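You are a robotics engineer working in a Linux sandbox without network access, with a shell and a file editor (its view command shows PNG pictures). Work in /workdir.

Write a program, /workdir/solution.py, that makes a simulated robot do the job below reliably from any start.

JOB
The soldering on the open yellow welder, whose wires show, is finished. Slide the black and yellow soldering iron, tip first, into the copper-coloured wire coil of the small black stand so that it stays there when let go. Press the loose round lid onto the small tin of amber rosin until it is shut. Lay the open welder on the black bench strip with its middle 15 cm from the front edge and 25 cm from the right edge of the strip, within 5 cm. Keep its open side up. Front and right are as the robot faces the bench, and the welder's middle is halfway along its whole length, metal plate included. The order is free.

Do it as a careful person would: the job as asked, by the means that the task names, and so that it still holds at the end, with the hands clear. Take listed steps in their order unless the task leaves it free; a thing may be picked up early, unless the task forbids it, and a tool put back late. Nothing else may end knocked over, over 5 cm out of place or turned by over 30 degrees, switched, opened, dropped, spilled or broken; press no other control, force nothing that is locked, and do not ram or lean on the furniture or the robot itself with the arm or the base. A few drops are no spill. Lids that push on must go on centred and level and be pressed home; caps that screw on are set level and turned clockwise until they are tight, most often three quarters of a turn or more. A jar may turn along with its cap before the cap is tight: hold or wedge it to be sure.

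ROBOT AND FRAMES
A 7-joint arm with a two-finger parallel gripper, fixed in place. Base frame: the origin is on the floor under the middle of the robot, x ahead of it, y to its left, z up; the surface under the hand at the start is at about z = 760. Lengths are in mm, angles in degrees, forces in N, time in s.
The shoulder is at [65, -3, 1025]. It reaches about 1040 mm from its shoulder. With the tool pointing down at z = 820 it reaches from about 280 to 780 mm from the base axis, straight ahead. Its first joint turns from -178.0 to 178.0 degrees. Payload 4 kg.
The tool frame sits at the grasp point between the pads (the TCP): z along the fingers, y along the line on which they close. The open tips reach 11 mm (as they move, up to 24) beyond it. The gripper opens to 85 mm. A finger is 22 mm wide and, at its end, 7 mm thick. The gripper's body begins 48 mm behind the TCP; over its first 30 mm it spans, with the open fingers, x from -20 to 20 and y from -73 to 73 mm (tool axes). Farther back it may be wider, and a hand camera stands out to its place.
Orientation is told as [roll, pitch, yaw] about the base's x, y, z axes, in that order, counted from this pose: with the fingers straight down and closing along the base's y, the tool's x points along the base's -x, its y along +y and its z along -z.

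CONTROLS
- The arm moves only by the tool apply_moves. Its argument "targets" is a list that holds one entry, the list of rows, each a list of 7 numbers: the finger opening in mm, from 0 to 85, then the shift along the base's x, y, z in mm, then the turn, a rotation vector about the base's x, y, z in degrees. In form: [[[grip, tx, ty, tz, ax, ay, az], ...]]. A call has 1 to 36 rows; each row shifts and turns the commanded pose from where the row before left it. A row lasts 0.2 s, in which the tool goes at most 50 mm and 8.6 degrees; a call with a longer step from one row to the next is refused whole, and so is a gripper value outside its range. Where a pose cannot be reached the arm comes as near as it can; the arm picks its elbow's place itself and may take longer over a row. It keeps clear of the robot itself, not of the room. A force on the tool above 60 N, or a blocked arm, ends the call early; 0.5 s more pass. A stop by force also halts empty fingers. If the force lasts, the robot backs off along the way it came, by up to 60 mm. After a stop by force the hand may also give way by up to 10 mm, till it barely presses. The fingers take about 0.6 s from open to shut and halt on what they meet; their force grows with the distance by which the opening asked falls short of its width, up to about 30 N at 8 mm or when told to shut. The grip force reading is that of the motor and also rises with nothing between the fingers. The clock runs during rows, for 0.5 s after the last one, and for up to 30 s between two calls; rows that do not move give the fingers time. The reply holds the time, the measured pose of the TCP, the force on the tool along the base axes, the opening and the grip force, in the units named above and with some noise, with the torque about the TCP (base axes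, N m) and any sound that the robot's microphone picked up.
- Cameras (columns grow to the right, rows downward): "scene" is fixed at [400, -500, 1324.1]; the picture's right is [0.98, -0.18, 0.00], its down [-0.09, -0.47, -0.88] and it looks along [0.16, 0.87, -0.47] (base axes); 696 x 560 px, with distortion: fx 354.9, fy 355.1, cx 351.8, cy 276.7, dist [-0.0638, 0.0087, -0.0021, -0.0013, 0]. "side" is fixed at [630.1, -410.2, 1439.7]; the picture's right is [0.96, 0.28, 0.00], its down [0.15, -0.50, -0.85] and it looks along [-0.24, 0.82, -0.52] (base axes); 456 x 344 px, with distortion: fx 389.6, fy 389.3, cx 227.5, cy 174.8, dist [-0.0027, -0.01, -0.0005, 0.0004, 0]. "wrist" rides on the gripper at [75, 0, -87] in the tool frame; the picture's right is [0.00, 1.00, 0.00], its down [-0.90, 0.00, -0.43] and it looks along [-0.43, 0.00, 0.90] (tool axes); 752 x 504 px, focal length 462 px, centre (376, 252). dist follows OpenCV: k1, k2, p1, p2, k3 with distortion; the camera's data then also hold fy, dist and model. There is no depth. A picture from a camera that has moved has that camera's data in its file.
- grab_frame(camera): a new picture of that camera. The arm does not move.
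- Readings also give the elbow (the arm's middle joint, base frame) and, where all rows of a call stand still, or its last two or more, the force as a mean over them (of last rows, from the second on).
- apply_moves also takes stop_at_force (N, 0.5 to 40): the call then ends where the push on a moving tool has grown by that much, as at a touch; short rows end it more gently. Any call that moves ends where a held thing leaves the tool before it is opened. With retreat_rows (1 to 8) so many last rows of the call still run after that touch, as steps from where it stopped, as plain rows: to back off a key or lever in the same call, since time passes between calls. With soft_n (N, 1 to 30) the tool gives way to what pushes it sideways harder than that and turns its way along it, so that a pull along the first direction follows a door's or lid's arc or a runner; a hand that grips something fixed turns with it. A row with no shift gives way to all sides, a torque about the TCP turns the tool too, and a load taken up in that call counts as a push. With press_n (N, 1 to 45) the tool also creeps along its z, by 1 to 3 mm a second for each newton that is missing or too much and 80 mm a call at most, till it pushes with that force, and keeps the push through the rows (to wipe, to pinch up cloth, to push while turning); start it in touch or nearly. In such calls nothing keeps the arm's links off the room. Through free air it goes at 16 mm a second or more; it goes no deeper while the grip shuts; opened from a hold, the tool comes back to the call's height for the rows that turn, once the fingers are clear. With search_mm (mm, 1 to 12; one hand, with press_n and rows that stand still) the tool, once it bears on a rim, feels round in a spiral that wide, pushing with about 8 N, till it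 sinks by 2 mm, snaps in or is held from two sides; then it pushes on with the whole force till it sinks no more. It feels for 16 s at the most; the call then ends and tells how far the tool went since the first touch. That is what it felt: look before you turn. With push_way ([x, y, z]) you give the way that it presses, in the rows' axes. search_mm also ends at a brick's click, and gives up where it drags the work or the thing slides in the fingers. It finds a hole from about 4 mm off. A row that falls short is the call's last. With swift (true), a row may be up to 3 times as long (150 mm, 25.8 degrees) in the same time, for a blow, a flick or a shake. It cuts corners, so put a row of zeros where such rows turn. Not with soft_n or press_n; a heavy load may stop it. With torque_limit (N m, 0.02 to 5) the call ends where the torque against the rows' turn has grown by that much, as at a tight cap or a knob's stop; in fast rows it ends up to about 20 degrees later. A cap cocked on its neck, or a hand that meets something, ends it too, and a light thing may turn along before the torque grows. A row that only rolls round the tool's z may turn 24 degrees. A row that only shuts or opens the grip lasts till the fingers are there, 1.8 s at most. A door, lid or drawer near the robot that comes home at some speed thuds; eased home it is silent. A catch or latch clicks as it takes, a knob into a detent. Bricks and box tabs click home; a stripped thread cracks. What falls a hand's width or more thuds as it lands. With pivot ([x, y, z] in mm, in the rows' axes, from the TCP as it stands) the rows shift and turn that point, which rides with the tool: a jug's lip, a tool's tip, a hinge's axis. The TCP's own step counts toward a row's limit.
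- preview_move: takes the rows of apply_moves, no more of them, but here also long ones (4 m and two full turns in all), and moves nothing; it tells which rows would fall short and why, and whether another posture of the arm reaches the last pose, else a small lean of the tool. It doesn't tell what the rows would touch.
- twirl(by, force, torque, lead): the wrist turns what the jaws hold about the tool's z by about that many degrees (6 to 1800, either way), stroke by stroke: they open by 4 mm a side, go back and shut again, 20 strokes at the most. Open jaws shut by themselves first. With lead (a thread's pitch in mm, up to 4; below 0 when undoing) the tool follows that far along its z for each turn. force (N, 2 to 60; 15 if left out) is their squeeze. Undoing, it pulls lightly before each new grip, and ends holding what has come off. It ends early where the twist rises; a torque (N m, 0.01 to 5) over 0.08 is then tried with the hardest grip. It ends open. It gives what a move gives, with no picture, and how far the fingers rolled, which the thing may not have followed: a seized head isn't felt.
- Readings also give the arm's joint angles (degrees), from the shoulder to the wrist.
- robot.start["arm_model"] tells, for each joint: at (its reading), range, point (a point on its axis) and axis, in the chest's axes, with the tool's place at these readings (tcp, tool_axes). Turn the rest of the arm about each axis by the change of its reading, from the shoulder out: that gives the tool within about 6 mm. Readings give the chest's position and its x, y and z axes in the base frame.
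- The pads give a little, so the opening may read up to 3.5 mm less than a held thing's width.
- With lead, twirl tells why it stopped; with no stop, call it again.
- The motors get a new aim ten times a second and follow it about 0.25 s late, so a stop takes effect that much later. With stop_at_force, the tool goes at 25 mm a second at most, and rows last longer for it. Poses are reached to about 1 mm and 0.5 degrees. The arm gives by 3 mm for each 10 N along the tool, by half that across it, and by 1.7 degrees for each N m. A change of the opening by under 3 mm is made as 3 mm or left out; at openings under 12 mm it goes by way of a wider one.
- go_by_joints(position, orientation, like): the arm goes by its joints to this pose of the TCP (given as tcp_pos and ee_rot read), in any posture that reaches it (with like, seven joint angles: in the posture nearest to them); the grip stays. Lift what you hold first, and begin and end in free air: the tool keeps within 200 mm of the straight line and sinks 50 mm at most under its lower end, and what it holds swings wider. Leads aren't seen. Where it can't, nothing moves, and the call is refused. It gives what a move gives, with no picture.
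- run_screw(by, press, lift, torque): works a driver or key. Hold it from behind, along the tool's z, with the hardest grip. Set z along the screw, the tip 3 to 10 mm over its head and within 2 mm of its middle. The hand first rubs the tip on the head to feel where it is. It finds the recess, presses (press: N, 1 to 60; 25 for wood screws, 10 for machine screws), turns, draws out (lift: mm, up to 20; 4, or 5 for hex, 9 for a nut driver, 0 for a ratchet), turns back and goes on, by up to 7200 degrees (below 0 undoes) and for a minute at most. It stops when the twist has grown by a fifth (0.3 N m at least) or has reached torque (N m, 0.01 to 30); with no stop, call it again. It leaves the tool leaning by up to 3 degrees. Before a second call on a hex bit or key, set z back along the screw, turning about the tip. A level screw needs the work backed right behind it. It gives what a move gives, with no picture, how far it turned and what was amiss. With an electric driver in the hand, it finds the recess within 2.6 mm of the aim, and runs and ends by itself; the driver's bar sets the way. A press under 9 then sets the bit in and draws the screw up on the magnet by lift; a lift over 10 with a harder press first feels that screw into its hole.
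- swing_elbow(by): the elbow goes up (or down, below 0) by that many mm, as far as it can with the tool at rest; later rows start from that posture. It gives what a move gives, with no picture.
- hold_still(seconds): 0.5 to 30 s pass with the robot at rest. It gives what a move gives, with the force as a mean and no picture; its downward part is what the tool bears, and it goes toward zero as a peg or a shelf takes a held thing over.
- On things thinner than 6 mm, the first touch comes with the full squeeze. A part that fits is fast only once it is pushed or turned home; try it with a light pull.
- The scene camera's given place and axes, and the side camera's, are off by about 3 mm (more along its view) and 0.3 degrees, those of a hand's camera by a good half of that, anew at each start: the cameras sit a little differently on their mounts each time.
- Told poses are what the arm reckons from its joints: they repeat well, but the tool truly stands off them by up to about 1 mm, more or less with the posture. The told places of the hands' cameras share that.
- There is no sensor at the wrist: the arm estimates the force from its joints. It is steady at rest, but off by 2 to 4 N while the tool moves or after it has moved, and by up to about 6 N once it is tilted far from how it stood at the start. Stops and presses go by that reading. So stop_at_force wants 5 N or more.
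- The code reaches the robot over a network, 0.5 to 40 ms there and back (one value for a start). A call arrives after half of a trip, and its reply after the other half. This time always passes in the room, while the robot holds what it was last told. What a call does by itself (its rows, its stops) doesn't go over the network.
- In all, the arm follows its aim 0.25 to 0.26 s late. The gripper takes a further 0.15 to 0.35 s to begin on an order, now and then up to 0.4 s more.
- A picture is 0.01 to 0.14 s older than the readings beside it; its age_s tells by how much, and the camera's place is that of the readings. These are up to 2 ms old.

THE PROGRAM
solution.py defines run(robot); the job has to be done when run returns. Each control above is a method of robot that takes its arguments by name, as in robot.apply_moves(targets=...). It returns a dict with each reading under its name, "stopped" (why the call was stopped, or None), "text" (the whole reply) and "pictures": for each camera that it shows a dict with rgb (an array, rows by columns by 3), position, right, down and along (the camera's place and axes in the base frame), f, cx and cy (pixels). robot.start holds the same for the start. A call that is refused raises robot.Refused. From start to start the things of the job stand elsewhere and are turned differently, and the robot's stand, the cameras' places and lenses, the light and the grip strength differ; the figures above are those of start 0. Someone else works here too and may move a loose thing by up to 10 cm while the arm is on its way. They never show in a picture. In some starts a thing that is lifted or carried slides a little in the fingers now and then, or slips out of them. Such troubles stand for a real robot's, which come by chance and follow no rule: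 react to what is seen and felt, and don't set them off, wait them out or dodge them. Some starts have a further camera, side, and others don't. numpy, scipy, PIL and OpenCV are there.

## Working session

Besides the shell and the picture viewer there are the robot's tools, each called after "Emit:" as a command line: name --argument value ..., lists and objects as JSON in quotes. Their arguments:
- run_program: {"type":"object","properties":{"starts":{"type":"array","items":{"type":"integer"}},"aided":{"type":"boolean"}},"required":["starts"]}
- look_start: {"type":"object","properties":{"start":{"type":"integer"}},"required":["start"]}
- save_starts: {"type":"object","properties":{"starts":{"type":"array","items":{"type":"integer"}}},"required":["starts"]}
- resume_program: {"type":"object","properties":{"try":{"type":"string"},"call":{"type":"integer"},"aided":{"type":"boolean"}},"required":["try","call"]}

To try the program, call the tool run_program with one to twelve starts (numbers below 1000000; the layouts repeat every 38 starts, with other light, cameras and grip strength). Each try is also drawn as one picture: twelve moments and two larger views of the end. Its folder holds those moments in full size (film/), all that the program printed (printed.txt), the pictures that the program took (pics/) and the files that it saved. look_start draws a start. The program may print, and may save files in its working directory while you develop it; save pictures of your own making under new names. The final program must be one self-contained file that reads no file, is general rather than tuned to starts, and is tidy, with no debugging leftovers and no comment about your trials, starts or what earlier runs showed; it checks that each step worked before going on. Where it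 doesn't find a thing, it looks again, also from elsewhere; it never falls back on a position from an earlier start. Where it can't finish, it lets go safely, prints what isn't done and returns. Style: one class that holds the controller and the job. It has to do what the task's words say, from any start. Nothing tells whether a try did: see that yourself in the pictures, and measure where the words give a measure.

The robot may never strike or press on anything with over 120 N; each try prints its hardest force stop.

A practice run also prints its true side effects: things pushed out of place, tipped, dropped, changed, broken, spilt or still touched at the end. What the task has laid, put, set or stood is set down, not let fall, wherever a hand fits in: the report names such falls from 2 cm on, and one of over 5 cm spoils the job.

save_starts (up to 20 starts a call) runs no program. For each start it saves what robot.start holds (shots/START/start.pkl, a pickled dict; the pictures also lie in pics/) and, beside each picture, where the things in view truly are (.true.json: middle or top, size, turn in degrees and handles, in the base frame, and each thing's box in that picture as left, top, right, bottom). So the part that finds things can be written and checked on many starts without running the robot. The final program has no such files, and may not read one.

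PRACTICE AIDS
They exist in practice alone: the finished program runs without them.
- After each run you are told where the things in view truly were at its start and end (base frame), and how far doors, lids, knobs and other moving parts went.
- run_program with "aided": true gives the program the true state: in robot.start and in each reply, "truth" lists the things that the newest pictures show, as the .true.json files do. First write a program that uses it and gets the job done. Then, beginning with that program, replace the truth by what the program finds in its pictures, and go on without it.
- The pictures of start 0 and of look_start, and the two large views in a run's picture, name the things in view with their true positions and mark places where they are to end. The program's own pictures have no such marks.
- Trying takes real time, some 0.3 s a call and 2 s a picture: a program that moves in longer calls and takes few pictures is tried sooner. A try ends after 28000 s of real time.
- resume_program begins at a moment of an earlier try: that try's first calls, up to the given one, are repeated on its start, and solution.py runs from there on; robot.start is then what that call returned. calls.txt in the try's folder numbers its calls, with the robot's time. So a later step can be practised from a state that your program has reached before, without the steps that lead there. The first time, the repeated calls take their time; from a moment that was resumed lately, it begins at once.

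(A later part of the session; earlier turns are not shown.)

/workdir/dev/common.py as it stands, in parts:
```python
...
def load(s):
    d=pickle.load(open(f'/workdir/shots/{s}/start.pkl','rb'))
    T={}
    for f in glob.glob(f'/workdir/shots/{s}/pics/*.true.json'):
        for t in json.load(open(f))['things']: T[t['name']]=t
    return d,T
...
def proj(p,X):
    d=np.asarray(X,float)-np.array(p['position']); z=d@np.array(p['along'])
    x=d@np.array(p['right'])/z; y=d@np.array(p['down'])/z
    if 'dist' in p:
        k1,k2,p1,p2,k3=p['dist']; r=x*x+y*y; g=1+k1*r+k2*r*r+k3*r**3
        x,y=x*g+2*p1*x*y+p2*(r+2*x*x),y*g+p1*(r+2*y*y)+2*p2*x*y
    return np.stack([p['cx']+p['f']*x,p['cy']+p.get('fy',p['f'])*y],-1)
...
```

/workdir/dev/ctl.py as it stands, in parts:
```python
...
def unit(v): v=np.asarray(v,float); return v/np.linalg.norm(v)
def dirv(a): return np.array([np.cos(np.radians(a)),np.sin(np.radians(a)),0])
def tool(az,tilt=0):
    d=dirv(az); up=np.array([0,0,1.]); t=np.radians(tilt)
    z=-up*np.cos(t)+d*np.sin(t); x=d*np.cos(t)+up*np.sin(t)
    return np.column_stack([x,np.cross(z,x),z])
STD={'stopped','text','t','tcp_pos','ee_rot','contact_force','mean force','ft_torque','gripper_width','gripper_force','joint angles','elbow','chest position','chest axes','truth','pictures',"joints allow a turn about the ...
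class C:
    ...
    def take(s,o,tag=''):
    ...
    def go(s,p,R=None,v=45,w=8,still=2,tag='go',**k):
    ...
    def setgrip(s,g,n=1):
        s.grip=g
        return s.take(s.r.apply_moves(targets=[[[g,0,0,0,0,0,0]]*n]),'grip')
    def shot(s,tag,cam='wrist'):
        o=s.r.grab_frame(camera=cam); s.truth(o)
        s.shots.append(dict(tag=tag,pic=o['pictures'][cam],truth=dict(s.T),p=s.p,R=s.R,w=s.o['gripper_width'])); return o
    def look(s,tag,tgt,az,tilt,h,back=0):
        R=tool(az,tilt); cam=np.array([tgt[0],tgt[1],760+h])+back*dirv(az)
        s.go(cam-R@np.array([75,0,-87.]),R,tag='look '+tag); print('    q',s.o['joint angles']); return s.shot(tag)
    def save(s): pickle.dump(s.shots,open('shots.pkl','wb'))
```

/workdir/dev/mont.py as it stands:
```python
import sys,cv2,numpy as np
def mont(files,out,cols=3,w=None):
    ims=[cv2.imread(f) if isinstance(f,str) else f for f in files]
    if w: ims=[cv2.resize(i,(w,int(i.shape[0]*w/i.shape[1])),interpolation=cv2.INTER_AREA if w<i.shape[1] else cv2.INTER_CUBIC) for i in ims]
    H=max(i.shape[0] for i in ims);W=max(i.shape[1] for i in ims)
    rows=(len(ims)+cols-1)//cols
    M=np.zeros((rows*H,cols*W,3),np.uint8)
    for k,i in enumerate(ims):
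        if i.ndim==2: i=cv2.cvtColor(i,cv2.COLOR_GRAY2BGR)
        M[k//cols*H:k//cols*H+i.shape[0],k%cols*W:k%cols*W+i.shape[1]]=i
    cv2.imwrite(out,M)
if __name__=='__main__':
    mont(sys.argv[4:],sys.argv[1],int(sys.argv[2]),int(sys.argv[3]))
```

```bash
cd /workdir; cat > dev/aided.py <<'E'
import sys
UP=np.array([0,0,1.])
raz=lambda p:np.degrees(np.arctan2(p[1],p[0]-60))
def run(robot):
    c=C(robot); old=sys.stdout; sys.stdout=open('log.txt','w')
    try: job(c,robot)
    finally: c.save(); sys.stdout.close(); sys.stdout=old
def job(c,robot):
    S=c.T['black bench strip']; f=S['yaw']+90; sc=np.array(S['top']); r=dirv(f-90); n=dirv(f)
    q7=robot.start['joint angles'][6]
    c.go(c.p,tool(180-np.sign(q7)*70))
    c.look('first',np.array([60,0,0])+520*dirv(raz(c.p)),raz(c.p),20,430)
    for t in (480,150,-200):
        p=sc+t*r+50*n; c.look('survey',p,(raz(p)+f)/2,20,400)
    P=lambda k:np.array(c.T[k]['centre'],float)
    c.look('stand',P('iron stand'),f,14,240)
    for k in range(4):
        tin=P('rosin tin'); lid=P('rosin tin lid'); c.grip=85
        R=tool(raz(tin),0)
        c.look('lid',lid,raz(tin),0,210,50); lid=P('rosin tin lid')
        c.go([*lid[:2],800],R); c.go([*lid[:2],777.5],R,v=8); c.held='rosin tin lid'; c.setgrip(0)
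        c.go([*lid[:2],812],R,v=20)
        if c.o['gripper_width']<55: c.setgrip(85); continue
        for i in range(2):
            tin=P('rosin tin'); c.go(np.array([*tin[:2],812])-54*R[:,0],R,v=20); c.shot('tin_aim')
            if np.linalg.norm(tin-P('rosin tin'))<3: break
        if c.o['gripper_width']<55: c.setgrip(85); continue
        tin=P('rosin tin')-(P('rosin tin lid')-c.p)
        c.go([*tin[:2],803],R,v=15); c.shot('lid_over')
        if c.o['gripper_width']<55: c.go(c.cp+[0,0,30]); c.setgrip(85); continue
        c.go([*tin[:2],788],R,v=1.5,stop_at_force=6,tag='lid down')
        c.take(robot.apply_moves(targets=[[[0,0,0,0,0,0,0]]*8],press_n=15),'press')
        c.setgrip(80); c.go(c.cp+[0,0,30]); c.go([*tin[:2],830],R); c.shot('lid_on');c.setgrip(0)
        c.go([*tin[:2],798],R,v=3,stop_at_force=6,tag='touch')
        c.take(robot.apply_moves(targets=[[[0,0,0,0,0,0,0]]*12],press_n=45),'press'); print(c.T['rosin tin lid'],c.T['rosin tin'])
        c.go(c.cp+[0,0,100]); c.held=None; c.setgrip(85); c.look('closed',tin,raz(tin),0,210,50)
        break
    c.go(c.cp+[0,0,80])
    for k in range(4):
        I=c.T['soldering iron']; az=I['yaw']+90; a=dirv(az); tau=55
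        c.look('iron',P('soldering iron'),az,20,260,0)
        I=c.T['soldering iron']; az=I['yaw']+90; a=dirv(az); R=tool(az,tau)
        low=24*np.cos(np.radians(tau))+11*np.sin(np.radians(tau))
        g=np.array(I['centre'])-a*40; g[2]=760+low
        c.grip=50
        c.go(g+[0,0,35],R); print('    q',c.o['joint angles']); c.shot('iron_pre'); c.go(g,v=10); c.held='soldering iron'; c.setgrip(0); c.shot('iron_grip'); c.shot('s','scene')
        tip=P('soldering iron')+a*103+[0,0,3.6]
        tipT=c.R.T@(tip-c.p); tipT[1]=0
        c.go(c.cp+[0,0,35],v=12); c.shot('iron_up')
        if c.o['gripper_width']<15: c.setgrip(85); continue
        st=np.array(c.T['iron stand coil']['top']); caz=c.T['iron stand coil']['yaw']+180
        inc=32; u=dirv(caz)*np.cos(np.radians(inc))-UP*np.sin(np.radians(inc)); mouth=st-73*u
        Ri=tool(caz,tau-inc-2)
        Rm=tool(caz+60,tau-12)
        c.go(mouth-50*dirv(caz+60)-[0,0,20]-Rm@tipT,Rm,v=25); c.shot('iron_mid')
        if c.o['gripper_width']<15: c.setgrip(85); continue
        c.go(mouth-12*u-Ri@tipT,Ri,v=25); c.shot('iron_aim'); print('    q',c.o['joint angles'])
        if c.o['gripper_width']<15: c.setgrip(85); continue
        for d in (10,50,86):
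            c.go(mouth+d*u-Ri@tipT,Ri,v=5,stop_at_force=6,tag='in')
            c.shot('iron_in')
        print('    q',c.o['joint angles']); c.shot('s','scene')
        c.setgrip(50); c.held=None
        c.go(c.cp+[0,0,80]); c.grip=85; c.look('iron_left',mouth,caz,14,310)
        break
    c.go(sc+400*r-50*n+[0,0,240],tool(f,20))
    c.look('welder',P('open welder'),f,25,330,-60)
    W=c.T['open welder']; ex=dirv(W['yaw']+2); ey=dirv(W['yaw']+92); wc=np.array(W['centre'])
    g=wc-32*ex+28.5*ey; g[2]=785
    R=tool(W['yaw']+2,15)
    c.go(g+[0,0,50],R); print('    q',c.o['joint angles']); c.shot('welder_pre'); c.go(g,R,v=15); c.held='open welder'; c.setgrip(0)
    c.go(g+[0,0,20],R,v=8); c.shot('welder_up')
    goal=sc+420*r+15*n
    d=goal-wc; d[2]=0
    c.go(g+d+[0,0,20],R,v=20); c.shot('welder_over')
    c.go(g+d,R,v=5,stop_at_force=8); c.setgrip(85); c.held=None; c.go(c.cp+[0,0,100]); c.look('welder_end',goal,f,20,330)
E
cat dev/ctl.py dev/aided.py > solution.py
```

```text
(no output)
```

Emit:
run_program --starts '[1,3,8,21]' --aided true

```text
start 1: the program ran to its end; ended at 102 s after 76 calls; force stops 0; side effects: none; picture: runs/006_start1/film.png
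truly, at the start (base frame, mm): soldering iron middle [497.0, 325.0, 773.0], turned 54.0 degrees; iron stand coil top [354.0, 565.0, 795.0], turned -136.0 degrees; rosin tin middle [235.0, 470.0, 770.0], turned 150.0 degrees; open welder middle [681.0, 365.0, 786.0], turned -34.0 degrees; black bench strip top [223.0, 562.0, 760.0], turned -45.0 degrees; rosin tin lid middle [92.0, 615.0, 764.0], turned -45.0 degrees; iron stand middle [332.0, 545.0, 804.0], turned -45.0 degrees
truly, at the end (base frame, mm): soldering iron middle [355.0, 499.0, 773.0], turned 8.0 degrees; iron stand coil top [376.0, 593.0, 795.0], turned -140.0 degrees; rosin tin middle [237.0, 472.0, 770.0], turned 148.0 degrees; open welder middle [533.0, 275.0, 786.0], turned -32.0 degrees; black bench strip top [223.0, 562.0, 760.0], turned -45.0 degrees; stripped cord end middle [726.0, 277.0, 763.0], turned 162.0 degrees; cord tail middle [781.0, 268.0, 766.0]; strain relief middle [835.0, 263.0, 768.0], turned -6.0 degrees; rosin tin lid middle [237.0, 472.0, 779.0], turned -47.0 degrees; long-nose pliers middle [552.0, 600.0, 766.0], turned 10.0 degrees; iron cord middle [669.0, 617.0, 1014.0]; iron stand middle [353.0, 573.0, 804.0], turned -49.0 degrees; long bolt middle [821.0, 439.0, 763.0], turned -154.0 degrees; long bolt middle [869.0, 294.0, 763.0], turned 64.0 degrees; pliers handle middle [523.0, 622.0, 766.0], turned to -0.0 degrees (shut 0.0, open 28.0); long bolt middle [837.0, 420.0, 763.0], turned -104.0 degrees
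truly, parts that move: pliers handle turns from 0 (shut) to 28 (open) degrees: 0 at the start, 0 to 0 on the way, -0 at the end

start 3: the program ran to its end; ended at 98 s after 76 calls; force stops 0; side effects: none; picture: runs/006_start3/film.png
truly, at the start (base frame, mm): soldering iron middle [481.0, -122.0, 773.0], turned 9.0 degrees; iron stand coil top [550.0, 149.0, 795.0], turned 179.0 degrees; rosin tin middle [451.0, 484.0, 770.0], turned 32.0 degrees; open welder middle [640.0, -224.0, 786.0], turned -79.0 degrees; black bench strip top [455.0, 240.0, 760.0], turned -90.0 degrees; stripped cord end middle [609.0, -318.0, 763.0], turned 117.0 degrees; insulation offcut middle [644.0, -300.0, 761.0], turned -78.0 degrees; cord tail middle [641.0, -363.0, 766.0]; solder wire middle [722.0, -163.0, 761.0], turned -90.0 degrees; strain relief middle [676.0, -405.0, 768.0], turned -51.0 degrees; iron cord middle [835.0, -125.0, 1037.0]; short screw middle [630.0, -5.0, 762.0], turned -70.0 degrees; housing screw middle [721.0, -97.0, 762.0], turned 40.0 degrees; short screw middle [750.0, -119.0, 762.0], turned -73.0 degrees; long bolt middle [722.0, -407.0, 763.0], turned 19.0 degrees; long bolt middle [791.0, -271.0, 763.0], turned 161.0 degrees
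truly, at the end (base frame, mm): soldering iron middle [509.0, 80.0, 773.0], turned -1.0 degrees; iron stand coil top [554.0, 163.0, 795.0], turned 174.0 degrees; rosin tin middle [453.0, 487.0, 770.0], turned 32.0 degrees; open welder middle [471.0, -180.0, 786.0], turned -79.0 degrees; black bench strip top [455.0, 240.0, 760.0], turned -90.0 degrees; stripped cord end middle [609.0, -318.0, 763.0], turned 117.0 degrees; cord tail middle [641.0, -363.0, 766.0]; strain relief middle [676.0, -405.0, 768.0], turned -51.0 degrees; long-nose pliers middle [714.0, 33.0, 766.0], turned -35.0 degrees; iron stand middle [524.0, 166.0, 804.0], turned -95.0 degrees; long bolt middle [791.0, -271.0, 763.0], turned 161.0 degrees; long bolt middle [722.0, -407.0, 763.0], turned 19.0 degrees; pliers handle middle [710.0, 70.0, 766.0], turned to -0.0 degrees (shut 0.0, open 28.0); long bolt middle [789.0, -295.0, 763.0], turned -149.0 degrees; iron cord middle [849.0, -48.0, 1012.0]; long bolt middle [751.0, -390.0, 763.0], turned -167.0 degrees
truly, parts that move: pliers handle turns from 0 (shut) to 28 (open) degrees: 0 at the start, 0 to 0 on the way, -0 at the end; driver bit turns from 0 (shut) to 360 (open) degrees: -0 at the start, -0 to -0 on the way, -0 at the end

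start 8: the program ran to its end; ended at 104 s after 76 calls; force stops 0; side effects: none; picture: runs/006_start8/film.png
truly, at the start (base frame, mm): soldering iron middle [532.0, 290.0, 773.0], turned 54.0 degrees; iron stand coil top [389.0, 530.0, 795.0], turned -136.0 degrees; rosin tin middle [186.0, 680.0, 770.0], turned -143.0 degrees; open welder middle [717.0, 330.0, 786.0], turned -34.0 degrees; black bench strip top [258.0, 527.0, 760.0], turned -45.0 degrees; rosin tin lid middle [127.0, 580.0, 764.0], turned -45.0 degrees
truly, at the end (base frame, mm): soldering iron middle [377.0, 471.0, 774.0], turned -2.0 degrees; iron stand coil top [409.0, 557.0, 795.0], turned -141.0 degrees; rosin tin middle [187.0, 684.0, 770.0], turned -143.0 degrees; open welder middle [566.0, 239.0, 786.0], turned -34.0 degrees; black bench strip top [258.0, 527.0, 760.0], turned -45.0 degrees; stripped cord end middle [761.0, 242.0, 763.0], turned 162.0 degrees; cord tail middle [816.0, 233.0, 766.0]; solder wire middle [731.0, 431.0, 761.0], turned -45.0 degrees; strain relief middle [871.0, 227.0, 768.0], turned -6.0 degrees; iron cord middle [690.0, 581.0, 1018.0]; long-nose pliers middle [587.0, 564.0, 766.0], turned 10.0 degrees; iron stand middle [386.0, 538.0, 804.0], turned -50.0 degrees; long bolt middle [857.0, 404.0, 763.0], turned -154.0 degrees; long bolt middle [905.0, 259.0, 763.0], turned 64.0 degrees; pliers handle middle [558.0, 587.0, 766.0], turned to -0.0 degrees (shut 0.0, open 28.0); long bolt middle [873.0, 385.0, 763.0], turned -104.0 degrees
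truly, parts that move: pliers handle turns from 0 (shut) to 28 (open) degrees: 0 at the start, 0 to 0 on the way, -0 at the end

start 21: the program ran to its end; ended at 97 s after 76 calls; force stops 0; side effects: none; picture: runs/006_start21/film.png
truly, at the start (base frame, mm): soldering iron middle [462.0, 219.0, 773.0], turned 54.0 degrees; iron stand coil top [318.0, 459.0, 795.0], turned -136.0 degrees; rosin tin middle [148.0, 375.0, 770.0], turned 4.0 degrees; open welder middle [646.0, 259.0, 786.0], turned -34.0 degrees; black bench strip top [187.0, 456.0, 760.0], turned -45.0 degrees; iron stand middle [297.0, 438.0, 804.0], turned -45.0 degrees; short screw middle [484.0, 407.0, 762.0], turned -25.0 degrees; heater plate middle [322.0, 593.0, 771.0], turned -47.0 degrees; long-nose pliers middle [516.0, 493.0, 766.0], turned 10.0 degrees; rosin tin lid middle [57.0, 509.0, 764.0], turned -45.0 degrees; pliers handle middle [488.0, 516.0, 766.0], turned to 0.0 degrees (shut 0.0, open 28.0); heater plate middle [384.0, 629.0, 771.0], turned -45.0 degrees; short screw middle [585.0, 432.0, 762.0], turned -49.0 degrees
truly, at the end (base frame, mm): soldering iron middle [244.0, 356.0, 801.0], turned -34.0 degrees; iron stand coil top [335.0, 474.0, 795.0], turned -136.0 degrees; rosin tin middle [149.0, 377.0, 770.0], turned 4.0 degrees; open welder middle [496.0, 169.0, 786.0], turned -33.0 degrees; black bench strip top [187.0, 456.0, 760.0], turned -45.0 degrees; stripped cord end middle [690.0, 171.0, 763.0], turned 162.0 degrees; cord tail middle [745.0, 162.0, 766.0]; iron cord middle [548.0, 508.0, 996.0]; strain relief middle [800.0, 156.0, 768.0], turned -6.0 degrees; iron stand middle [313.0, 453.0, 804.0], turned -45.0 degrees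; long-nose pliers middle [516.0, 493.0, 766.0], turned 10.0 degrees; pliers handle middle [488.0, 516.0, 766.0], turned to -0.0 degrees (shut 0.0, open 28.0); long bolt middle [834.0, 188.0, 763.0], turned 64.0 degrees; long bolt middle [802.0, 314.0, 763.0], turned -104.0 degrees; long bolt middle [807.0, 300.0, 763.0], turned 74.0 degrees; long bolt middle [842.0, 220.0, 763.0], turned -122.0 degrees
truly, parts that move: pliers handle turns from 0 (shut) to 28 (open) degrees: 0 at the start, 0 to 0 on the way, -0 at the end; driver socket switch turns from -12 (shut) to 12 (open) degrees: 12 at the start, 12 to 12 on the way, 12 at the end
```

```bash
cd /workdir; f(){ sed -E -e 's/ err \[[^]]*\]//' -e 's/(soldering iron|rosin tin lid|open welder) rel/rel/' -e 's/the force on the tool changed.*/FORCE/' -e 's/left the tool.*/LEFT/' -e 's/ +/ /g' | cut -c1-170; }; for s in 1 3 8 21; do echo == $s; grep -E 'iron rel|MOVED|left the|reach|heard' runs/006_start$s/log.txt | f; done
```

```text
== 1
44.5 press [236.1 470.7 806.6] F [ -3.7 -11.4 37.6] w 0.0 31.1 rel [ 1. -0.3 27.6] z 779.0 yaw -45.0 tilt 0 !! None {'heard': 'snap'}
58.7 grip [530. 302.1 782.8] F [ 0.6 -1.9 -0.4] w 20.4 40.9 rel [15.4 -0.1 39. ] z 773.0 yaw 55.0 tilt 92 
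60.3 go [529.6 301.9 817.4] F [ 2.3 -2.2 -3.1] w 20.4 41.0 rel [15.7 0.3 38.5] z 808.0 yaw 55.0 tilt 92 
62.9 go [355.4 339.1 849.7] F [ 2.6 -1.7 -2.2] w 20.4 41.0 rel [14.6 -0.6 38.9] z 831.0 yaw 13.0 tilt 80 
!! MOVED iron stand [332.0, 545.0, 804.0] -45.0 -> [329.0, 546.0, 804.0] -48.0 0 tcp [219.1 435.1 925.1]
68.8 go [219.1 435.1 925.1] F [ 1.1 -0.8 -2.5] w 20.4 40.4 rel [14. -0.6 38.5] z 894.0 yaw -51.0 tilt 56 
!! MOVED iron stand [329.0, 546.0, 804.0] -48.0 -> [336.0, 552.0, 804.0] -47.0 0 tcp [229.4 446.5 916.3]
70.5 in [229.4 446.5 916.3] F [ 1.2 -0.6 -3. ] w 20.4 41.2 rel [14.1 0.2 38.8] z 885.0 yaw -51.0 tilt 57 !! stopped in row 6: FORCE
!! MOVED iron stand [336.0, 552.0, 804.0] -47.0 -> [346.0, 562.0, 804.0] -46.0 0 tcp [234.8 451.1 912. ]
71.9 in [234.8 451.1 912. ] F [ 0.2 -1.7 -3.2] w 20.4 41.5 rel [14.2 -0.3 38.5] z 881.0 yaw -52.0 tilt 58 !! stopped in row 4: FORCE
!! MOVED iron stand [346.0, 562.0, 804.0] -46.0 -> [353.0, 573.0, 804.0] -49.0 0 tcp [278.6 491.2 872.5]
75.9 in [278.6 491.2 872.5] F [ 0.8 -1.9 -2.6] w 20.4 40.5 rel [14.2 -0.1 38.2] z 842.0 yaw -52.0 tilt 59 
77.1 grip [278.5 491.2 872.6] F [ 0.3 -1.6 -1.5] w 50.4 0.1 rel [ 20.2 47.5 114.7] z 773.0 yaw 8.0 tilt 92 
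== 3
31.6 press [452.3 486.3 792.6] F [-2.8 -2.6 12.7] w 65.6 29.6 rel [-0.5 -0. 13.6] z 779.0 yaw -90.0 tilt 0 !! None {'heard': 'snap'}
57.6 grip [ 487.4 -161.2 782.6] F [-0.9 -0.6 6.2] w 20.4 29.8 rel [14.9 -0.1 38. ] z 773.0 yaw 10.0 tilt 92 
59.2 go [ 487.5 -161.2 817. ] F [-1.3 -0.5 0.9] w 20.4 30.1 rel [14.7 -0.2 38.3] z 807.0 yaw 9.0 tilt 92 
61.8 go [391. -11. 848.3] F [-1.9 2.5 -0.8] w 20.4 29.7 rel [14.7 -0.2 38.8] z 830.0 yaw -32.0 tilt 80 
63.3 go [383.7 36.9 870. ] F [-2.1 0.8 1.5] w 20.1 30.0 rel [14.8 0. 38.5] z 848.0 yaw -52.0 tilt 73 !! None {'out of reach, approached as far as the arm can': 'row 3 (ro
64.4 in [385.4 40.4 872.4] F [-1.3 2.8 0.7] w 20.1 29.6 rel [15. -0.2 38.6] z 850.0 yaw -54.0 tilt 72 !! None {'out of reach, approached as far as the arm can': 'row 2 (r
65.7 in [388.9 49. 875.1] F [-2. 2.8 0.3] w 20.1 29.8 rel [14.9 -0.4 38.4] z 852.0 yaw -57.0 tilt 71 !! None {'out of reach, approached as far as the arm can': 'row 3 (ro
!! MOVED iron stand [520.0, 150.0, 804.0] -90.0 -> [524.0, 166.0, 804.0] -95.0 0 tcp [447. 149.8 872.8]
71.4 in [447. 149.8 872.8] F [-0.1 1.3 -1.1] w 20.1 29.6 rel [14.3 0.1 38.4] z 842.0 yaw -99.0 tilt 57 
72.6 grip [447. 149.8 872.8] F [-0. 1.8 0.3] w 50.3 0.0 rel [ 24.1 68.3 115.9] z 773.0 yaw -1.0 tilt 92 
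== 8
30.4 lid down [186.6 677.8 792.9] F [-1.9 0.3 -0.6] w 64.6 35.0 rel [ 1.1 -0.8 13.9] z 779.0 yaw -45.0 tilt 0 !! stopped in row 9: FORCE
!! MOVED rosin tin [187.0, 681.0, 770.0] -143.0 -> [188.0, 687.0, 770.0] -143.0 0 tcp [187.3 684.1 806.4]
!! MOVED rosin tin [188.0, 687.0, 770.0] -143.0 -> [187.0, 684.0, 770.0] -143.0 0 tcp [186.5 678.4 868.6]
57.8 grip [564. 265.9 782.7] F [-0.8 -0.7 2.5] w 20.5 34.8 rel [14.6 0.2 37.9] z 773.0 yaw 54.0 tilt 92 
59.5 go [563.7 266. 817.6] F [-1. -1. 1.2] w 20.5 33.9 rel [14.9 1.1 38.1] z 808.0 yaw 54.0 tilt 92 
62.3 go [389.6 304.9 849.6] F [-1.4 1.4 -1. ] w 19.8 34.9 rel [13.9 -0.6 38.4] z 831.0 yaw 12.0 tilt 79 
69.3 go [254.5 400.8 925.3] F [ 0.9 1.2 -1.6] w 19.8 34.7 rel [13.1 0. 38.5] z 894.0 yaw -53.0 tilt 56 
!! MOVED iron stand [367.0, 510.0, 804.0] -46.0 -> [373.0, 516.0, 804.0] -46.0 0 tcp [264.8 410.3 916. ]
71.1 in [264.8 410.3 916. ] F [-0.3 1.3 -0.4] w 19.8 34.9 rel [13.4 -0.5 38.2] z 885.0 yaw -53.0 tilt 57 !! stopped in row 6: FORCE
!! MOVED iron stand [373.0, 516.0, 804.0] -46.0 -> [385.0, 532.0, 804.0] -47.0 0 tcp [292.8 437.6 892.6]
74.1 in [292.8 437.6 892.6] F [-0.3 -1.1 -0.5] w 19.8 35.2 rel [13.6 0.1 38.2] z 862.0 yaw -53.0 tilt 58 
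!! MOVED iron stand [385.0, 532.0, 804.0] -47.0 -> [386.0, 537.0, 804.0] -50.0 0 tcp [314.5 459. 873. ]
76.7 in [314.5 459. 873. ] F [ 0.5 0.3 -0.7] w 19.8 34.8 rel [13.4 -0.9 38.5] z 842.0 yaw -53.0 tilt 58 
77.9 grip [314.4 459.4 873.4] F [0.1 0.1 0.3] w 50.6 0.1 rel [ 13.2 35. 111.9] z 774.0 yaw -2.0 tilt 92 
== 21
32.4 press [149.3 376.8 792.7] F [ 0.1 -0.7 12.7] w 65.2 41.8 rel [-0.9 -0.1 13.7] z 779.0 yaw -45.0 tilt 0 !! None {'heard': 'snap'}
57.1 grip [494. 195.3 782.5] F [ 0.7 -0.2 -0.3] w 20.4 42.2 rel [15.5 -0.2 38.8] z 773.0 yaw 54.0 tilt 92 
58.7 go [494.1 195.4 817.1] F [ 0.2 -0.5 -2. ] w 20.4 41.9 rel [15.7 -0.4 38.6] z 808.0 yaw 54.0 tilt 92 
61.2 go [318.4 233. 848.7] F [ 0.6 1.4 -0.5] w 20.4 41.6 rel [15.1 -0.6 38.3] z 831.0 yaw 12.0 tilt 80 
65.8 go [182.9 328.1 925.1] F [ 0.8 -0.1 -1.6] w 20.4 41.9 rel [13.8 -0.4 38.7] z 894.0 yaw -51.0 tilt 57 
67.8 in [196.2 340.7 914.1] F [-0.3 0.1 -2.3] w 20.4 42.0 rel [14.5 -0.1 39. ] z 883.0 yaw -51.0 tilt 57 
!! MOVED iron stand [295.0, 439.0, 804.0] -47.0 -> [307.0, 449.0, 804.0] -46.0 0 tcp [212.3 356.5 900.6]
69.9 in [212.3 356.5 900.6] F [-0.1 1.4 0.8] w 20.4 42.1 rel [15.7 0.4 37.9] z 871.0 yaw -51.0 tilt 61 !! stopped in row 8: FORCE
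!! MOVED iron stand [307.0, 449.0, 804.0] -46.0 -> [312.0, 453.0, 804.0] -45.0 0 tcp [215.8 360.2 896. ]
71.2 in [215.8 360.2 896. ] F [-0.1 1.4 -0.8] w 20.4 41.4 rel [16.4 -0.3 36.2] z 868.0 yaw -52.0 tilt 63 !! stopped in row 4: FORCE
72.4 grip [215.9 360.1 896.3] F [-0.3 1.4 -0.1] w 50.4 0.0 rel [-17.5 22.4 95.3] z 801.0 yaw -34.0 tilt 110 
```

```bash
cd /workdir; grep -A1 -E 'rel \[1[34]' runs/006_start{1,8,21}/log.txt | grep ' q '; grep -h 'out of reach' runs/006_start3/log.txt | sed 's/.*out of/out of/' ; python3 - <<'E'
import sys; sys.path.insert(0,'dev')
from common import *
L=[]
for s in (8,21):
    S=pickle.load(open(f'runs/006_start{s}/shots.pkl','rb'))
    L+=[np.ascontiguousarray(s['pic']['rgb'][:,246:506,::-1]) for s in S if s['tag'] in ('iron_pre','iron_grip','iron_mid','iron_aim','iron_in')][:6]
mont([(255*(i/255.)**0.75).astype(np.uint8) for i in L],'pics/a.png',6)
E
```

```text
runs/006_start1/log.txt-    q [66.2, 19.3, -14.1, 112.8, 29.6, 34.7, -57.6]
runs/006_start1/log.txt-    q [63.9, 31.6, -10.9, 104.3, 33.0, 29.5, -55.0]
runs/006_start8/log.txt-    q [60.0, 16.4, -12.3, 117.0, 25.4, 30.5, -47.1]
runs/006_start8/log.txt-    q [59.3, 29.7, -8.5, 107.8, 29.0, 25.6, -46.5]
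runs/006_start21/log.txt-    q [17.0, 23.7, -80.3, 130.0, -120.9, -47.6, 88.0]
out of reach, approached as far as the arm can': 'row 3 (row 3: joint 4 at its end (1 is at the shoulder); short by 16.0 mm and 6.0 degrees)'}
out of reach, approached as far as the arm can': 'row 2 (row 2: joint 4 at its end (1 is at the shoulder); short by 6.0 mm and 2.0 degrees)'}
out of reach, approached as far as the arm can': 'row 3 (row 3: joint 4 at its end (1 is at the shoulder); short by 5.0 mm and 2.0 degrees)'}
```

View /workdir/pics/a.png

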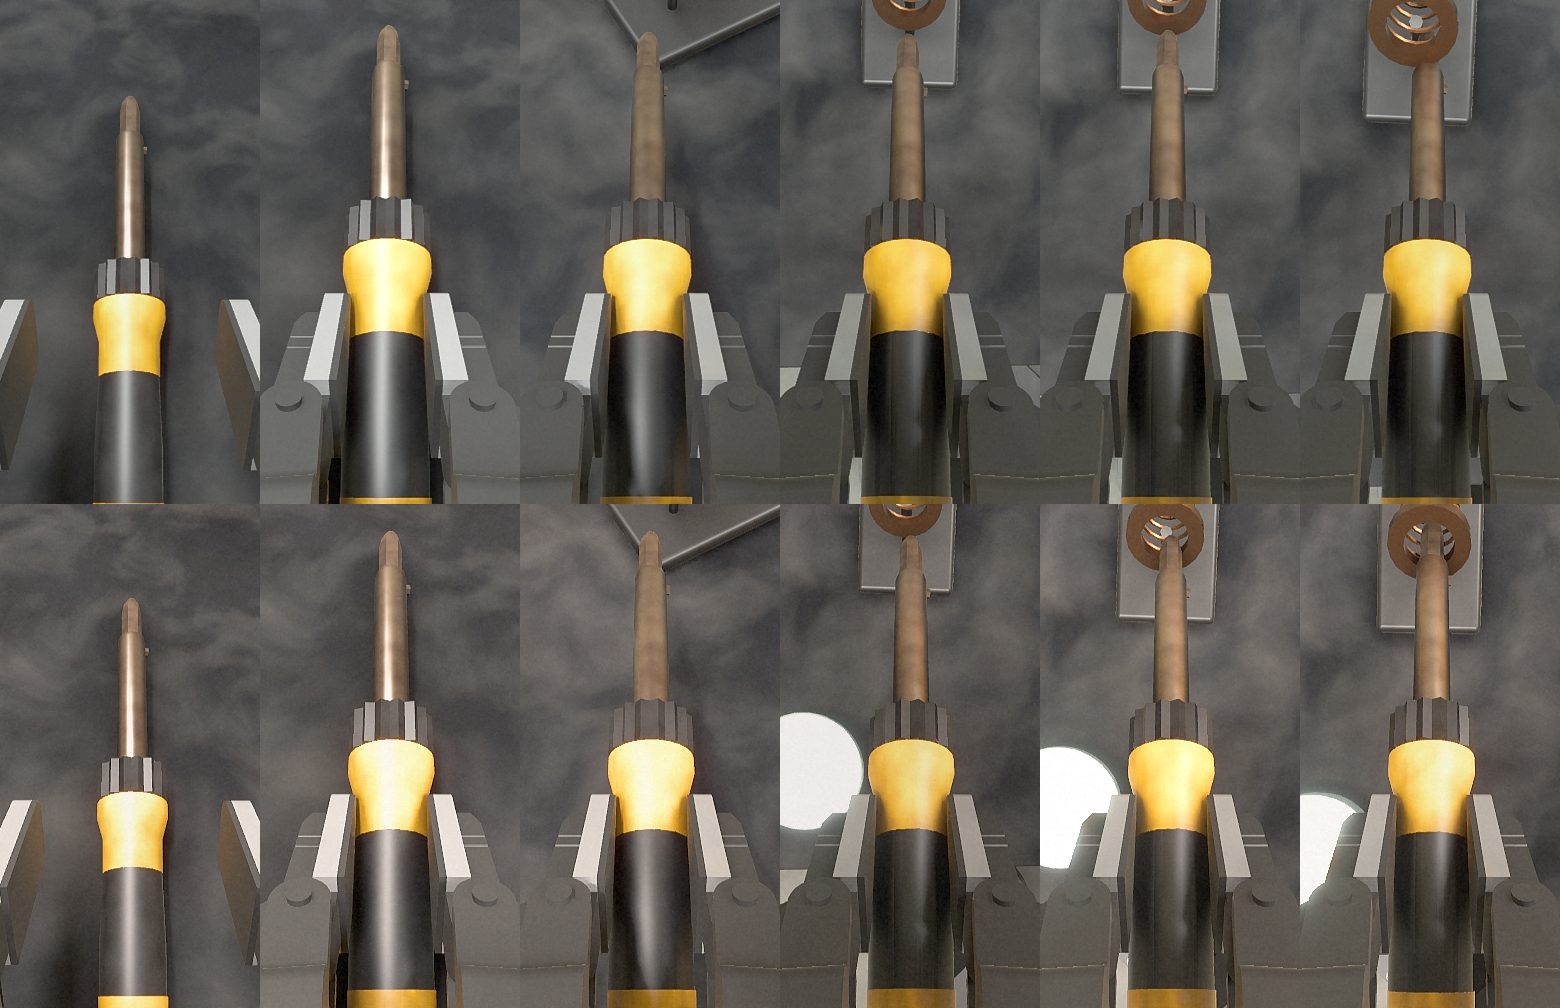

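```bash
cd /workdir/dev; cat > vis.py <<'E'
from common import *
from scipy.optimize import least_squares
from scipy.ndimage import map_coordinates, gaussian_filter1d
from scipy.spatial.transform import Rotation as Rot
np.set_printoptions(suppress=True,precision=2,linewidth=160)
UP=np.array([0,0,1.])
def pix(v,X): return proj(v,X)-0.5
def sample(im,P): return map_coordinates(im,[P[...,1],P[...,0]],order=1,cval=np.nan)
def outline(v,curves):
    P=[];N=[]
    for c in curves:
        p=pix(v,c); t=np.gradient(p,axis=0); t/=np.linalg.norm(t,axis=1,keepdims=True)+1e-9
        P.append(p);N.append(np.column_stack([-t[:,1],t[:,0]]))
    return np.vstack(P),np.vstack(N)
def edges(ims,P,N,reach):
    s=np.arange(-reach-1,reach+1.01,0.5); T=N[:,::-1]*[1,-1]
    g=0
    for im in ims:
        pr=np.mean([sample(im,(P+k*T)[:,None]+s[:,None]*N[:,None]) for k in(-1.5,0,1.5)],0)
        g=g+gaussian_filter1d(pr,1.5,axis=1,order=1,mode='nearest')**2
    g=np.nan_to_num(np.sqrt(g)); w=g*np.exp(-0.5*(s/reach)**2)
    k=w[:,2:-2].argmax(1)+2; i=np.arange(len(P)); a,b,c=g[i,k-1],g[i,k],g[i,k+1]
    off=s[k]+0.25*np.clip((a-c)/np.minimum(a-2*b+c,-1e-9),-2,2)
    return P+off[:,None]*N,b
def line(a,b,n=14): return np.linspace(a,b,n)
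def feats(v):
    f=v['rgb'].astype(np.float32); L=np.log(f.mean(2)+20); W=np.log((f[...,0]+20)/(f[...,2]+20))
    return [L,2*W]
def draw(v,P,box=None,k=3,Q=None):
    im=(255*(v['rgb'][...,::-1]/255.)**0.7).astype(np.uint8)
    if box is None:
        lo=np.maximum(P.min(0)-12,0).astype(int); hi=(P.max(0)+12).astype(int)
    else: lo,hi=np.array(box[:2]),np.array(box[2:])
    im=cv2.resize(im[lo[1]:hi[1],lo[0]:hi[0]],None,fx=k,fy=k,interpolation=cv2.INTER_CUBIC)
    for p in P: cv2.circle(im,tuple(np.round((p-lo+0.5)*k-0.5).astype(int).tolist()),1,(0,255,0),-1)
    if Q is not None:
        for p in Q: cv2.circle(im,tuple(np.round((p-lo+0.5)*k-0.5).astype(int).tolist()),1,(0,0,255),-1)
    return im
TV=dict(position=np.array([75.72,-0.85,-87.8]),right=np.array([0,1.,0]),down=np.array([-0.9026,0,-0.4305]),along=np.array([-0.4305,0,0.9026]),f=462.2,cx=376,cy=252)
E
cat > t5.py <<'E'
from vis import *
def pads(g):
    yi,yo,zr,zt,yf,zk=g; C=[]
    for s in(-1,1):
        C+=[line([11,s*yi,-24],[11,s*yi,4]),line([11,s*yo,-24],[11,s*yo,4]),line([11,s*45,zt],[11,s*48.5,zt],8),line([-11,s*yf,-22],[-11,s*yf,2],10),line([11,s*45,zr],[11,s*48.5,zr],8)]
    return C
g=np.array([44.3,49.3,-27.3,6.9,42.6,0])
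V=[]
for s in range(38):
    d,T=load(s); V.append(dict(TV,rgb=d['pictures']['wrist']['rgb'],w=d['gripper_width']))
def mv(v,d): return dict(v,position=v['position']+d[0]*v['right']+d[1]*v['down']+d[2]*v['along'])
D=[]
for v in V:
    L=cv2.GaussianBlur(feats(v)[0],(0,0),1.2); gy,gx=np.gradient(L); P,N=outline(v,pads(g)); X=np.vstack(pads(g))
    G=np.stack(np.meshgrid(np.arange(-5,5,.5),np.arange(-5,5,.5),np.arange(-9,9,.5)),-1).reshape(-1,3)
    off=G@np.array([v['right'],v['down'],v['along']])
    p=pix(v,X[None]-off[:,None]); sc=np.minimum(np.abs(sample(gx,p)*N[:,0]+sample(gy,p)*N[:,1]),0.08).mean(1)
    D.append(G[np.nanargmax(sc)])
D=np.array(D)
for it in range(4):
    M=[]
    for v,d in zip(V,D):
        P,N=outline(mv(v,d),pads(g)); Q,b=edges(feats(v)[:1],P,N,2); M.append((Q,N))
    def res(x):
        d=x[6:].reshape(-1,3); X=np.vstack(pads(x[:6]))
        return np.concatenate([((pix(mv(v,e),X)-Q)*N).sum(1) for v,e,(Q,N) in zip(V,d,M)]+[d.mean(0)*100])
    r=least_squares(res,np.r_[g,D.ravel()],loss='soft_l1',f_scale=0.3,max_nfev=15); g=r.x[:6]; D=r.x[6:].reshape(-1,3)
print(g,D.mean(0),D.std(0))
R=r.fun[:-3].reshape(38,-1)
for s in range(38): print(s,D[s],V[s]['w'],np.median(np.abs(R[s])).round(2))
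print(np.median(R,0)); print(np.median(np.abs(R),0))
E
python3 t5.py
```

```text
[ 44.6   49.82 -26.28   8.17  43.02   6.05] [ 0.7 -0.  -0. ] [0.97 0.84 1.46]
0 [ 1.53 -0.68  0.64] 85.3 0.15
1 [ 2.15  0.9  -2.83] 85.3 0.22
2 [ 0.65 -0.13  2.16] 85.1 0.18
3 [ 0.88 -1.67 -0.39] 85.3 0.31
4 [-0.85 -0.17 -0.88] 85.0 0.11
5 [ 0.3  -0.24  1.41] 85.0 0.11
6 [0.34 0.45 1.08] 85.0 0.19
7 [-1.29 -0.07 -0.69] 85.1 0.34
8 [1.7  0.26 1.75] 85.1 0.1
9 [ 1.15 -0.43  1.28] 85.3 0.25
10 [ 3.19 -1.   -0.69] 85.2 0.24
11 [ 1.56 -0.57  1.06] 85.1 0.14
12 [ 0.51 -1.24 -2.4 ] 85.2 0.08
13 [-0.04  0.87  1.13] 85.1 0.25
14 [ 0.85 -0.22  1.27] 85.1 0.11
15 [ 0.87  1.02 -2.7 ] 85.3 0.1
16 [-0.39 -0.85 -0.08] 85.2 0.29
17 [-0.13 -0.94 -2.43] 85.0 0.17
18 [1.17 0.62 1.81] 85.1 0.33
19 [ 0.31 -0.14  0.28] 85.3 0.31
20 [-0.82 -0.47  1.59] 85.2 0.1
21 [ 0.5   0.77 -1.44] 85.2 0.21
22 [ 1.34 -0.35 -1.49] 85.2 0.25
23 [ 0.36  0.56 -1.05] 85.3 0.11
24 [ 1.72  0.33 -0.99] 85.2 0.15
25 [0.53 0.88 2.34] 85.2 0.16
26 [ 0.37  0.36 -0.49] 85.3 0.28
27 [ 2.07  0.96 -2.44] 85.2 0.22
28 [0.71 1.96 1.02] 85.0 0.13
29 [ 0.91 -1.14  0.75] 85.1 0.18
30 [-0.27  0.8   2.54] 85.1 0.2
31 [ 2.54 -0.42 -0.27] 85.2 0.34
32 [ 0.01  1.18 -0.37] 85.3 0.11
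33 [-0.49  1.04  0.77] 85.1 0.23
34 [ 0.44  0.34 -0.26] 85.3 0.13
35 [ 0.51  0.02 -0.1 ] 85.2 0.18
36 [ 2.16 -0.68 -1.46] 85.2 0.19
37 [-0.35 -1.88  0.58] 85.2 0.13
[ 0.08  0.05  0.07  0.04  0.01  0.04  0.    0.03 -0.01 -0.03 -0.01 -0.04 -0.03 -0.02  0.04  0.05  0.04  0.06 -0.02  0.05 -0.07  0.06  0.05  0.06  0.05  0.14
 -0.16 -0.16 -0.19  0.01  0.06  0.02  0.05  0.06  0.08  0.04 -0.02 -0.07 -0.01 -0.05 -0.03 -0.13 -0.08 -0.06 -0.07 -0.06 -0.23  0.05 -0.01 -0.02  0.01  0.03
  0.02  0.02  0.02  0.03  0.03  0.08  0.07  0.06  0.09  0.06  0.07  0.    0.04  0.04  0.05  0.02  0.02  0.02  0.05  0.02  0.07  0.02  0.13 -0.03 -0.03 -0.02
 -0.04 -0.8   0.35  0.25  0.04  0.02  0.03  0.03  0.05  0.05  0.09  0.07 -0.07 -0.04 -0.02 -0.2  -0.04 -0.15 -0.1  -0.1  -0.11 -0.11  0.05 -0.1   0.02  0.02
 -0.02 -0.02 -0.03 -0.02]
[0.2  0.21 0.16 0.18 0.15 0.15 0.13 0.14 0.13 0.15 0.15 0.12 0.14 0.14 0.11 0.12 0.08 0.1  0.07 0.12 0.1  0.12 0.12 0.14 0.12 0.26 0.22 0.22 0.43 0.27 0.31
 0.27 0.28 0.28 0.25 0.28 0.13 0.17 0.15 0.17 0.11 0.15 0.17 0.14 0.14 0.18 0.47 0.41 0.39 0.38 0.37 0.38 0.39 0.4  0.19 0.18 0.16 0.16 0.16 0.17 0.16 0.17
 0.18 0.2  0.21 0.18 0.23 0.16 0.17 0.14 0.12 0.13 0.1  0.09 0.13 0.09 0.1  0.12 0.11 0.8  0.39 0.34 0.4  0.38 0.38 0.38 0.37 0.43 0.41 0.37 0.18 0.26 0.28
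 0.27 0.18 0.19 0.17 0.22 0.16 0.2  0.46 0.35 0.3  0.29 0.35 0.35 0.33 0.33]
```

```bash
cd /workdir/dev; sed -i 's/np.array(\[75.72,-0.85,-87.8\])/np.array([75.,0,-87.])/' vis.py; python3 - <<'E'
s=open('vis.py').read()
s=s.replace("L=np.log(f.mean(2)+20); W=np.log((f[...,0]+20)/(f[...,2]+20))\n    return [L,2*W]","L=f.mean(2)/100; W=(f[...,0]-f[...,2])/100\n    return [L,W]")
open('vis.py','w').write(s)
E
python3 t5.py | head -1
cat >> vis.py <<'E'
PADS=None
def pads(g):
    yi,yo,zr,zt,yf=g; C=[]
    for s in(-1,1):
        C+=[line([11,s*yi,-24],[11,s*yi,4]),line([11,s*yo,-24],[11,s*yo,4]),line([11,s*45,zt],[11,s*48.5,zt],8),line([-11,s*yf,-22],[-11,s*yf,2],10),line([11,s*45,zr],[11,s*48.5,zr],8)]
    return C
def calib(rgbs):
    v=TV; X=np.vstack(PADS); P,N=outline(v,PADS)
    G=np.stack(np.meshgrid(np.arange(-5,5,.6),np.arange(-5,5,.6),np.arange(-7,7,.6)),-1).reshape(-1,3); p=pix(v,X[None]-G[:,None]); sc=0
    Ls=[feats(dict(rgb=r))[0] for r in rgbs]
    for L in Ls:
        gy,gx=np.gradient(cv2.GaussianBlur(L,(0,0),1.2)); sc=sc+np.minimum(np.abs(sample(gx,p)*N[:,0]+sample(gy,p)*N[:,1]),0.08).mean(1)
    d=G[np.nanargmax(sc)]
    for it in range(2):
        P,N=outline(v,[c-d for c in PADS]); M=[edges([L],P,N,2) for L in Ls]
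        d=least_squares(lambda d:np.concatenate([((pix(v,X-d)-Q)*N).sum(1)*np.minimum(b/0.03,1) for Q,b in M]),d,loss='soft_l1',f_scale=0.3).x
    return TV['position']+d-[75.72,-0.85,-87.8]
def shots(run):
    S=pickle.load(open(f'/workdir/runs/{run}/shots.pkl','rb'))
    S=[s for s in S if 'dist' not in s['pic']]
    d=calib([s['pic']['rgb'] for s in S[:4] if s.get('w',85)>84 and s['tag']!='iron_held' and s['tag']!='iron_up'])
    for s in S:
        s['pic']['position']=s['pic']['position']+s['R']@d
        if isinstance(s['truth'],list): s['truth']={t['name']:t for t in s['truth']}
    return S
def arc(c,e1,e2,r,a0=0,a1=360,n=48):
    a=np.radians(np.linspace(a0,a1,n))[:,None]; return np.asarray(c,float)+r*(np.cos(a)*e1+np.sin(a)*e2)
def fit(views,model,x,reaches=(6,3,2),ch=(0,1),prior=None):
    F=[[feats(v)[c] for c in ch] for v in views]
    for r in reaches:
        M=[]
        for v,f in zip(views,F):
            P,N=outline(v,model(x,v)); Q,b=edges(f,P,N,r); M.append((Q,N,np.minimum(b/0.02,1)))
        res=lambda x:np.concatenate([((pix(v,np.vstack(model(x,v)))-Q)*N).sum(1)*w for v,(Q,N,w) in zip(views,M)]+([prior(x)] if prior else []))
        o=least_squares(res,x,loss='cauchy',f_scale=r/4); x=o.x
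    return x,np.median(np.abs(o.fun)),M
EX,EY=np.eye(3)[:2]
E
```

```text
[ 44.13  49.24 -26.16   7.86  42.64 441.33] [-0.14 -0.   -0.  ] [0.96 0.83 1.45]
```

```bash
cd /workdir/dev; echo 'PADS=pads([44.13,49.24,-26.16,7.86,42.64])' >> vis.py; cat > t6.py <<'E'
from vis import *
S=shots('003_start0')
def sil(c,a,r,v,s):
    w=v['position']-c; w=w-(w@a)*a; d=np.linalg.norm(w); w/=d
    return c+r*(w*r/d+s*np.cross(a,w)*np.sqrt(1-r*r/d/d))
def ring(x,v):
    c=x[:3]; az,inc,ro,ri,th=x[3:8]; u=dirv(az)*np.cos(np.radians(inc))-UP*np.sin(np.radians(inc))
    w=v['position']-c; e1=unit(w-(w@u)*u); e2=np.cross(u,e1)
    return [arc(c,e1,e2,ro,60,300,40),arc(c,e1,e2,ri,0,360,40),arc(c+th*u,e1,e2,ro,-80,80,20)]
V=[s['pic'] for s in S if s['tag']=='stand']
x,e,M=fit(V,ring,np.array([275,487.5,835,44,30,16,10,6.]),(8,5,3,2,2)); print(x,e)
u=dirv(x[3])*np.cos(np.radians(x[4]))-UP*np.sin(np.radians(x[4])); e1=unit(np.cross(u,UP)); e2=np.cross(u,e1)
print('to goal',np.array([318,530,795])-x[:3],(np.array([318,530,795])-x[:3])@np.array([u,e1,e2]).T)
mont([draw(v,outline(v,ring(x,v)+[arc(x[:3]+u*73,e1,e2,9.5,n=24),arc(x[:3]+u*12,e1,e2,12.5,n=24)])[0]) for v in V],'../pics/a.png',3)
for tag,c0,r in (('tin',[125,513,780],29.5),('lid',[57,580,768],32.5)):
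    V=[s['pic'] for s in S if s['tag']in('tin','lid')]
    if tag=='tin':
        V=V[:3]; m=lambda x,v:[arc(x[:3],EX,EY,x[3])]
    x,e,M=fit(V,m,np.r_[c0,r],(6,3,2,2),ch=(0,)); print(tag,x,e)
E
python3 t6.py
```

```text
[275.44 489.   836.35  43.81  34.45  15.36   9.13   4.72] 0.5295893350193497
to goal [ 42.56  41.   -41.35] [72.12 -0.13  0.67]
tin [125.25 512.95 780.66  30.16] 0.3019566627170432
lid [ 56.91 580.51 768.79  32.37] 0.3240514721916953
```

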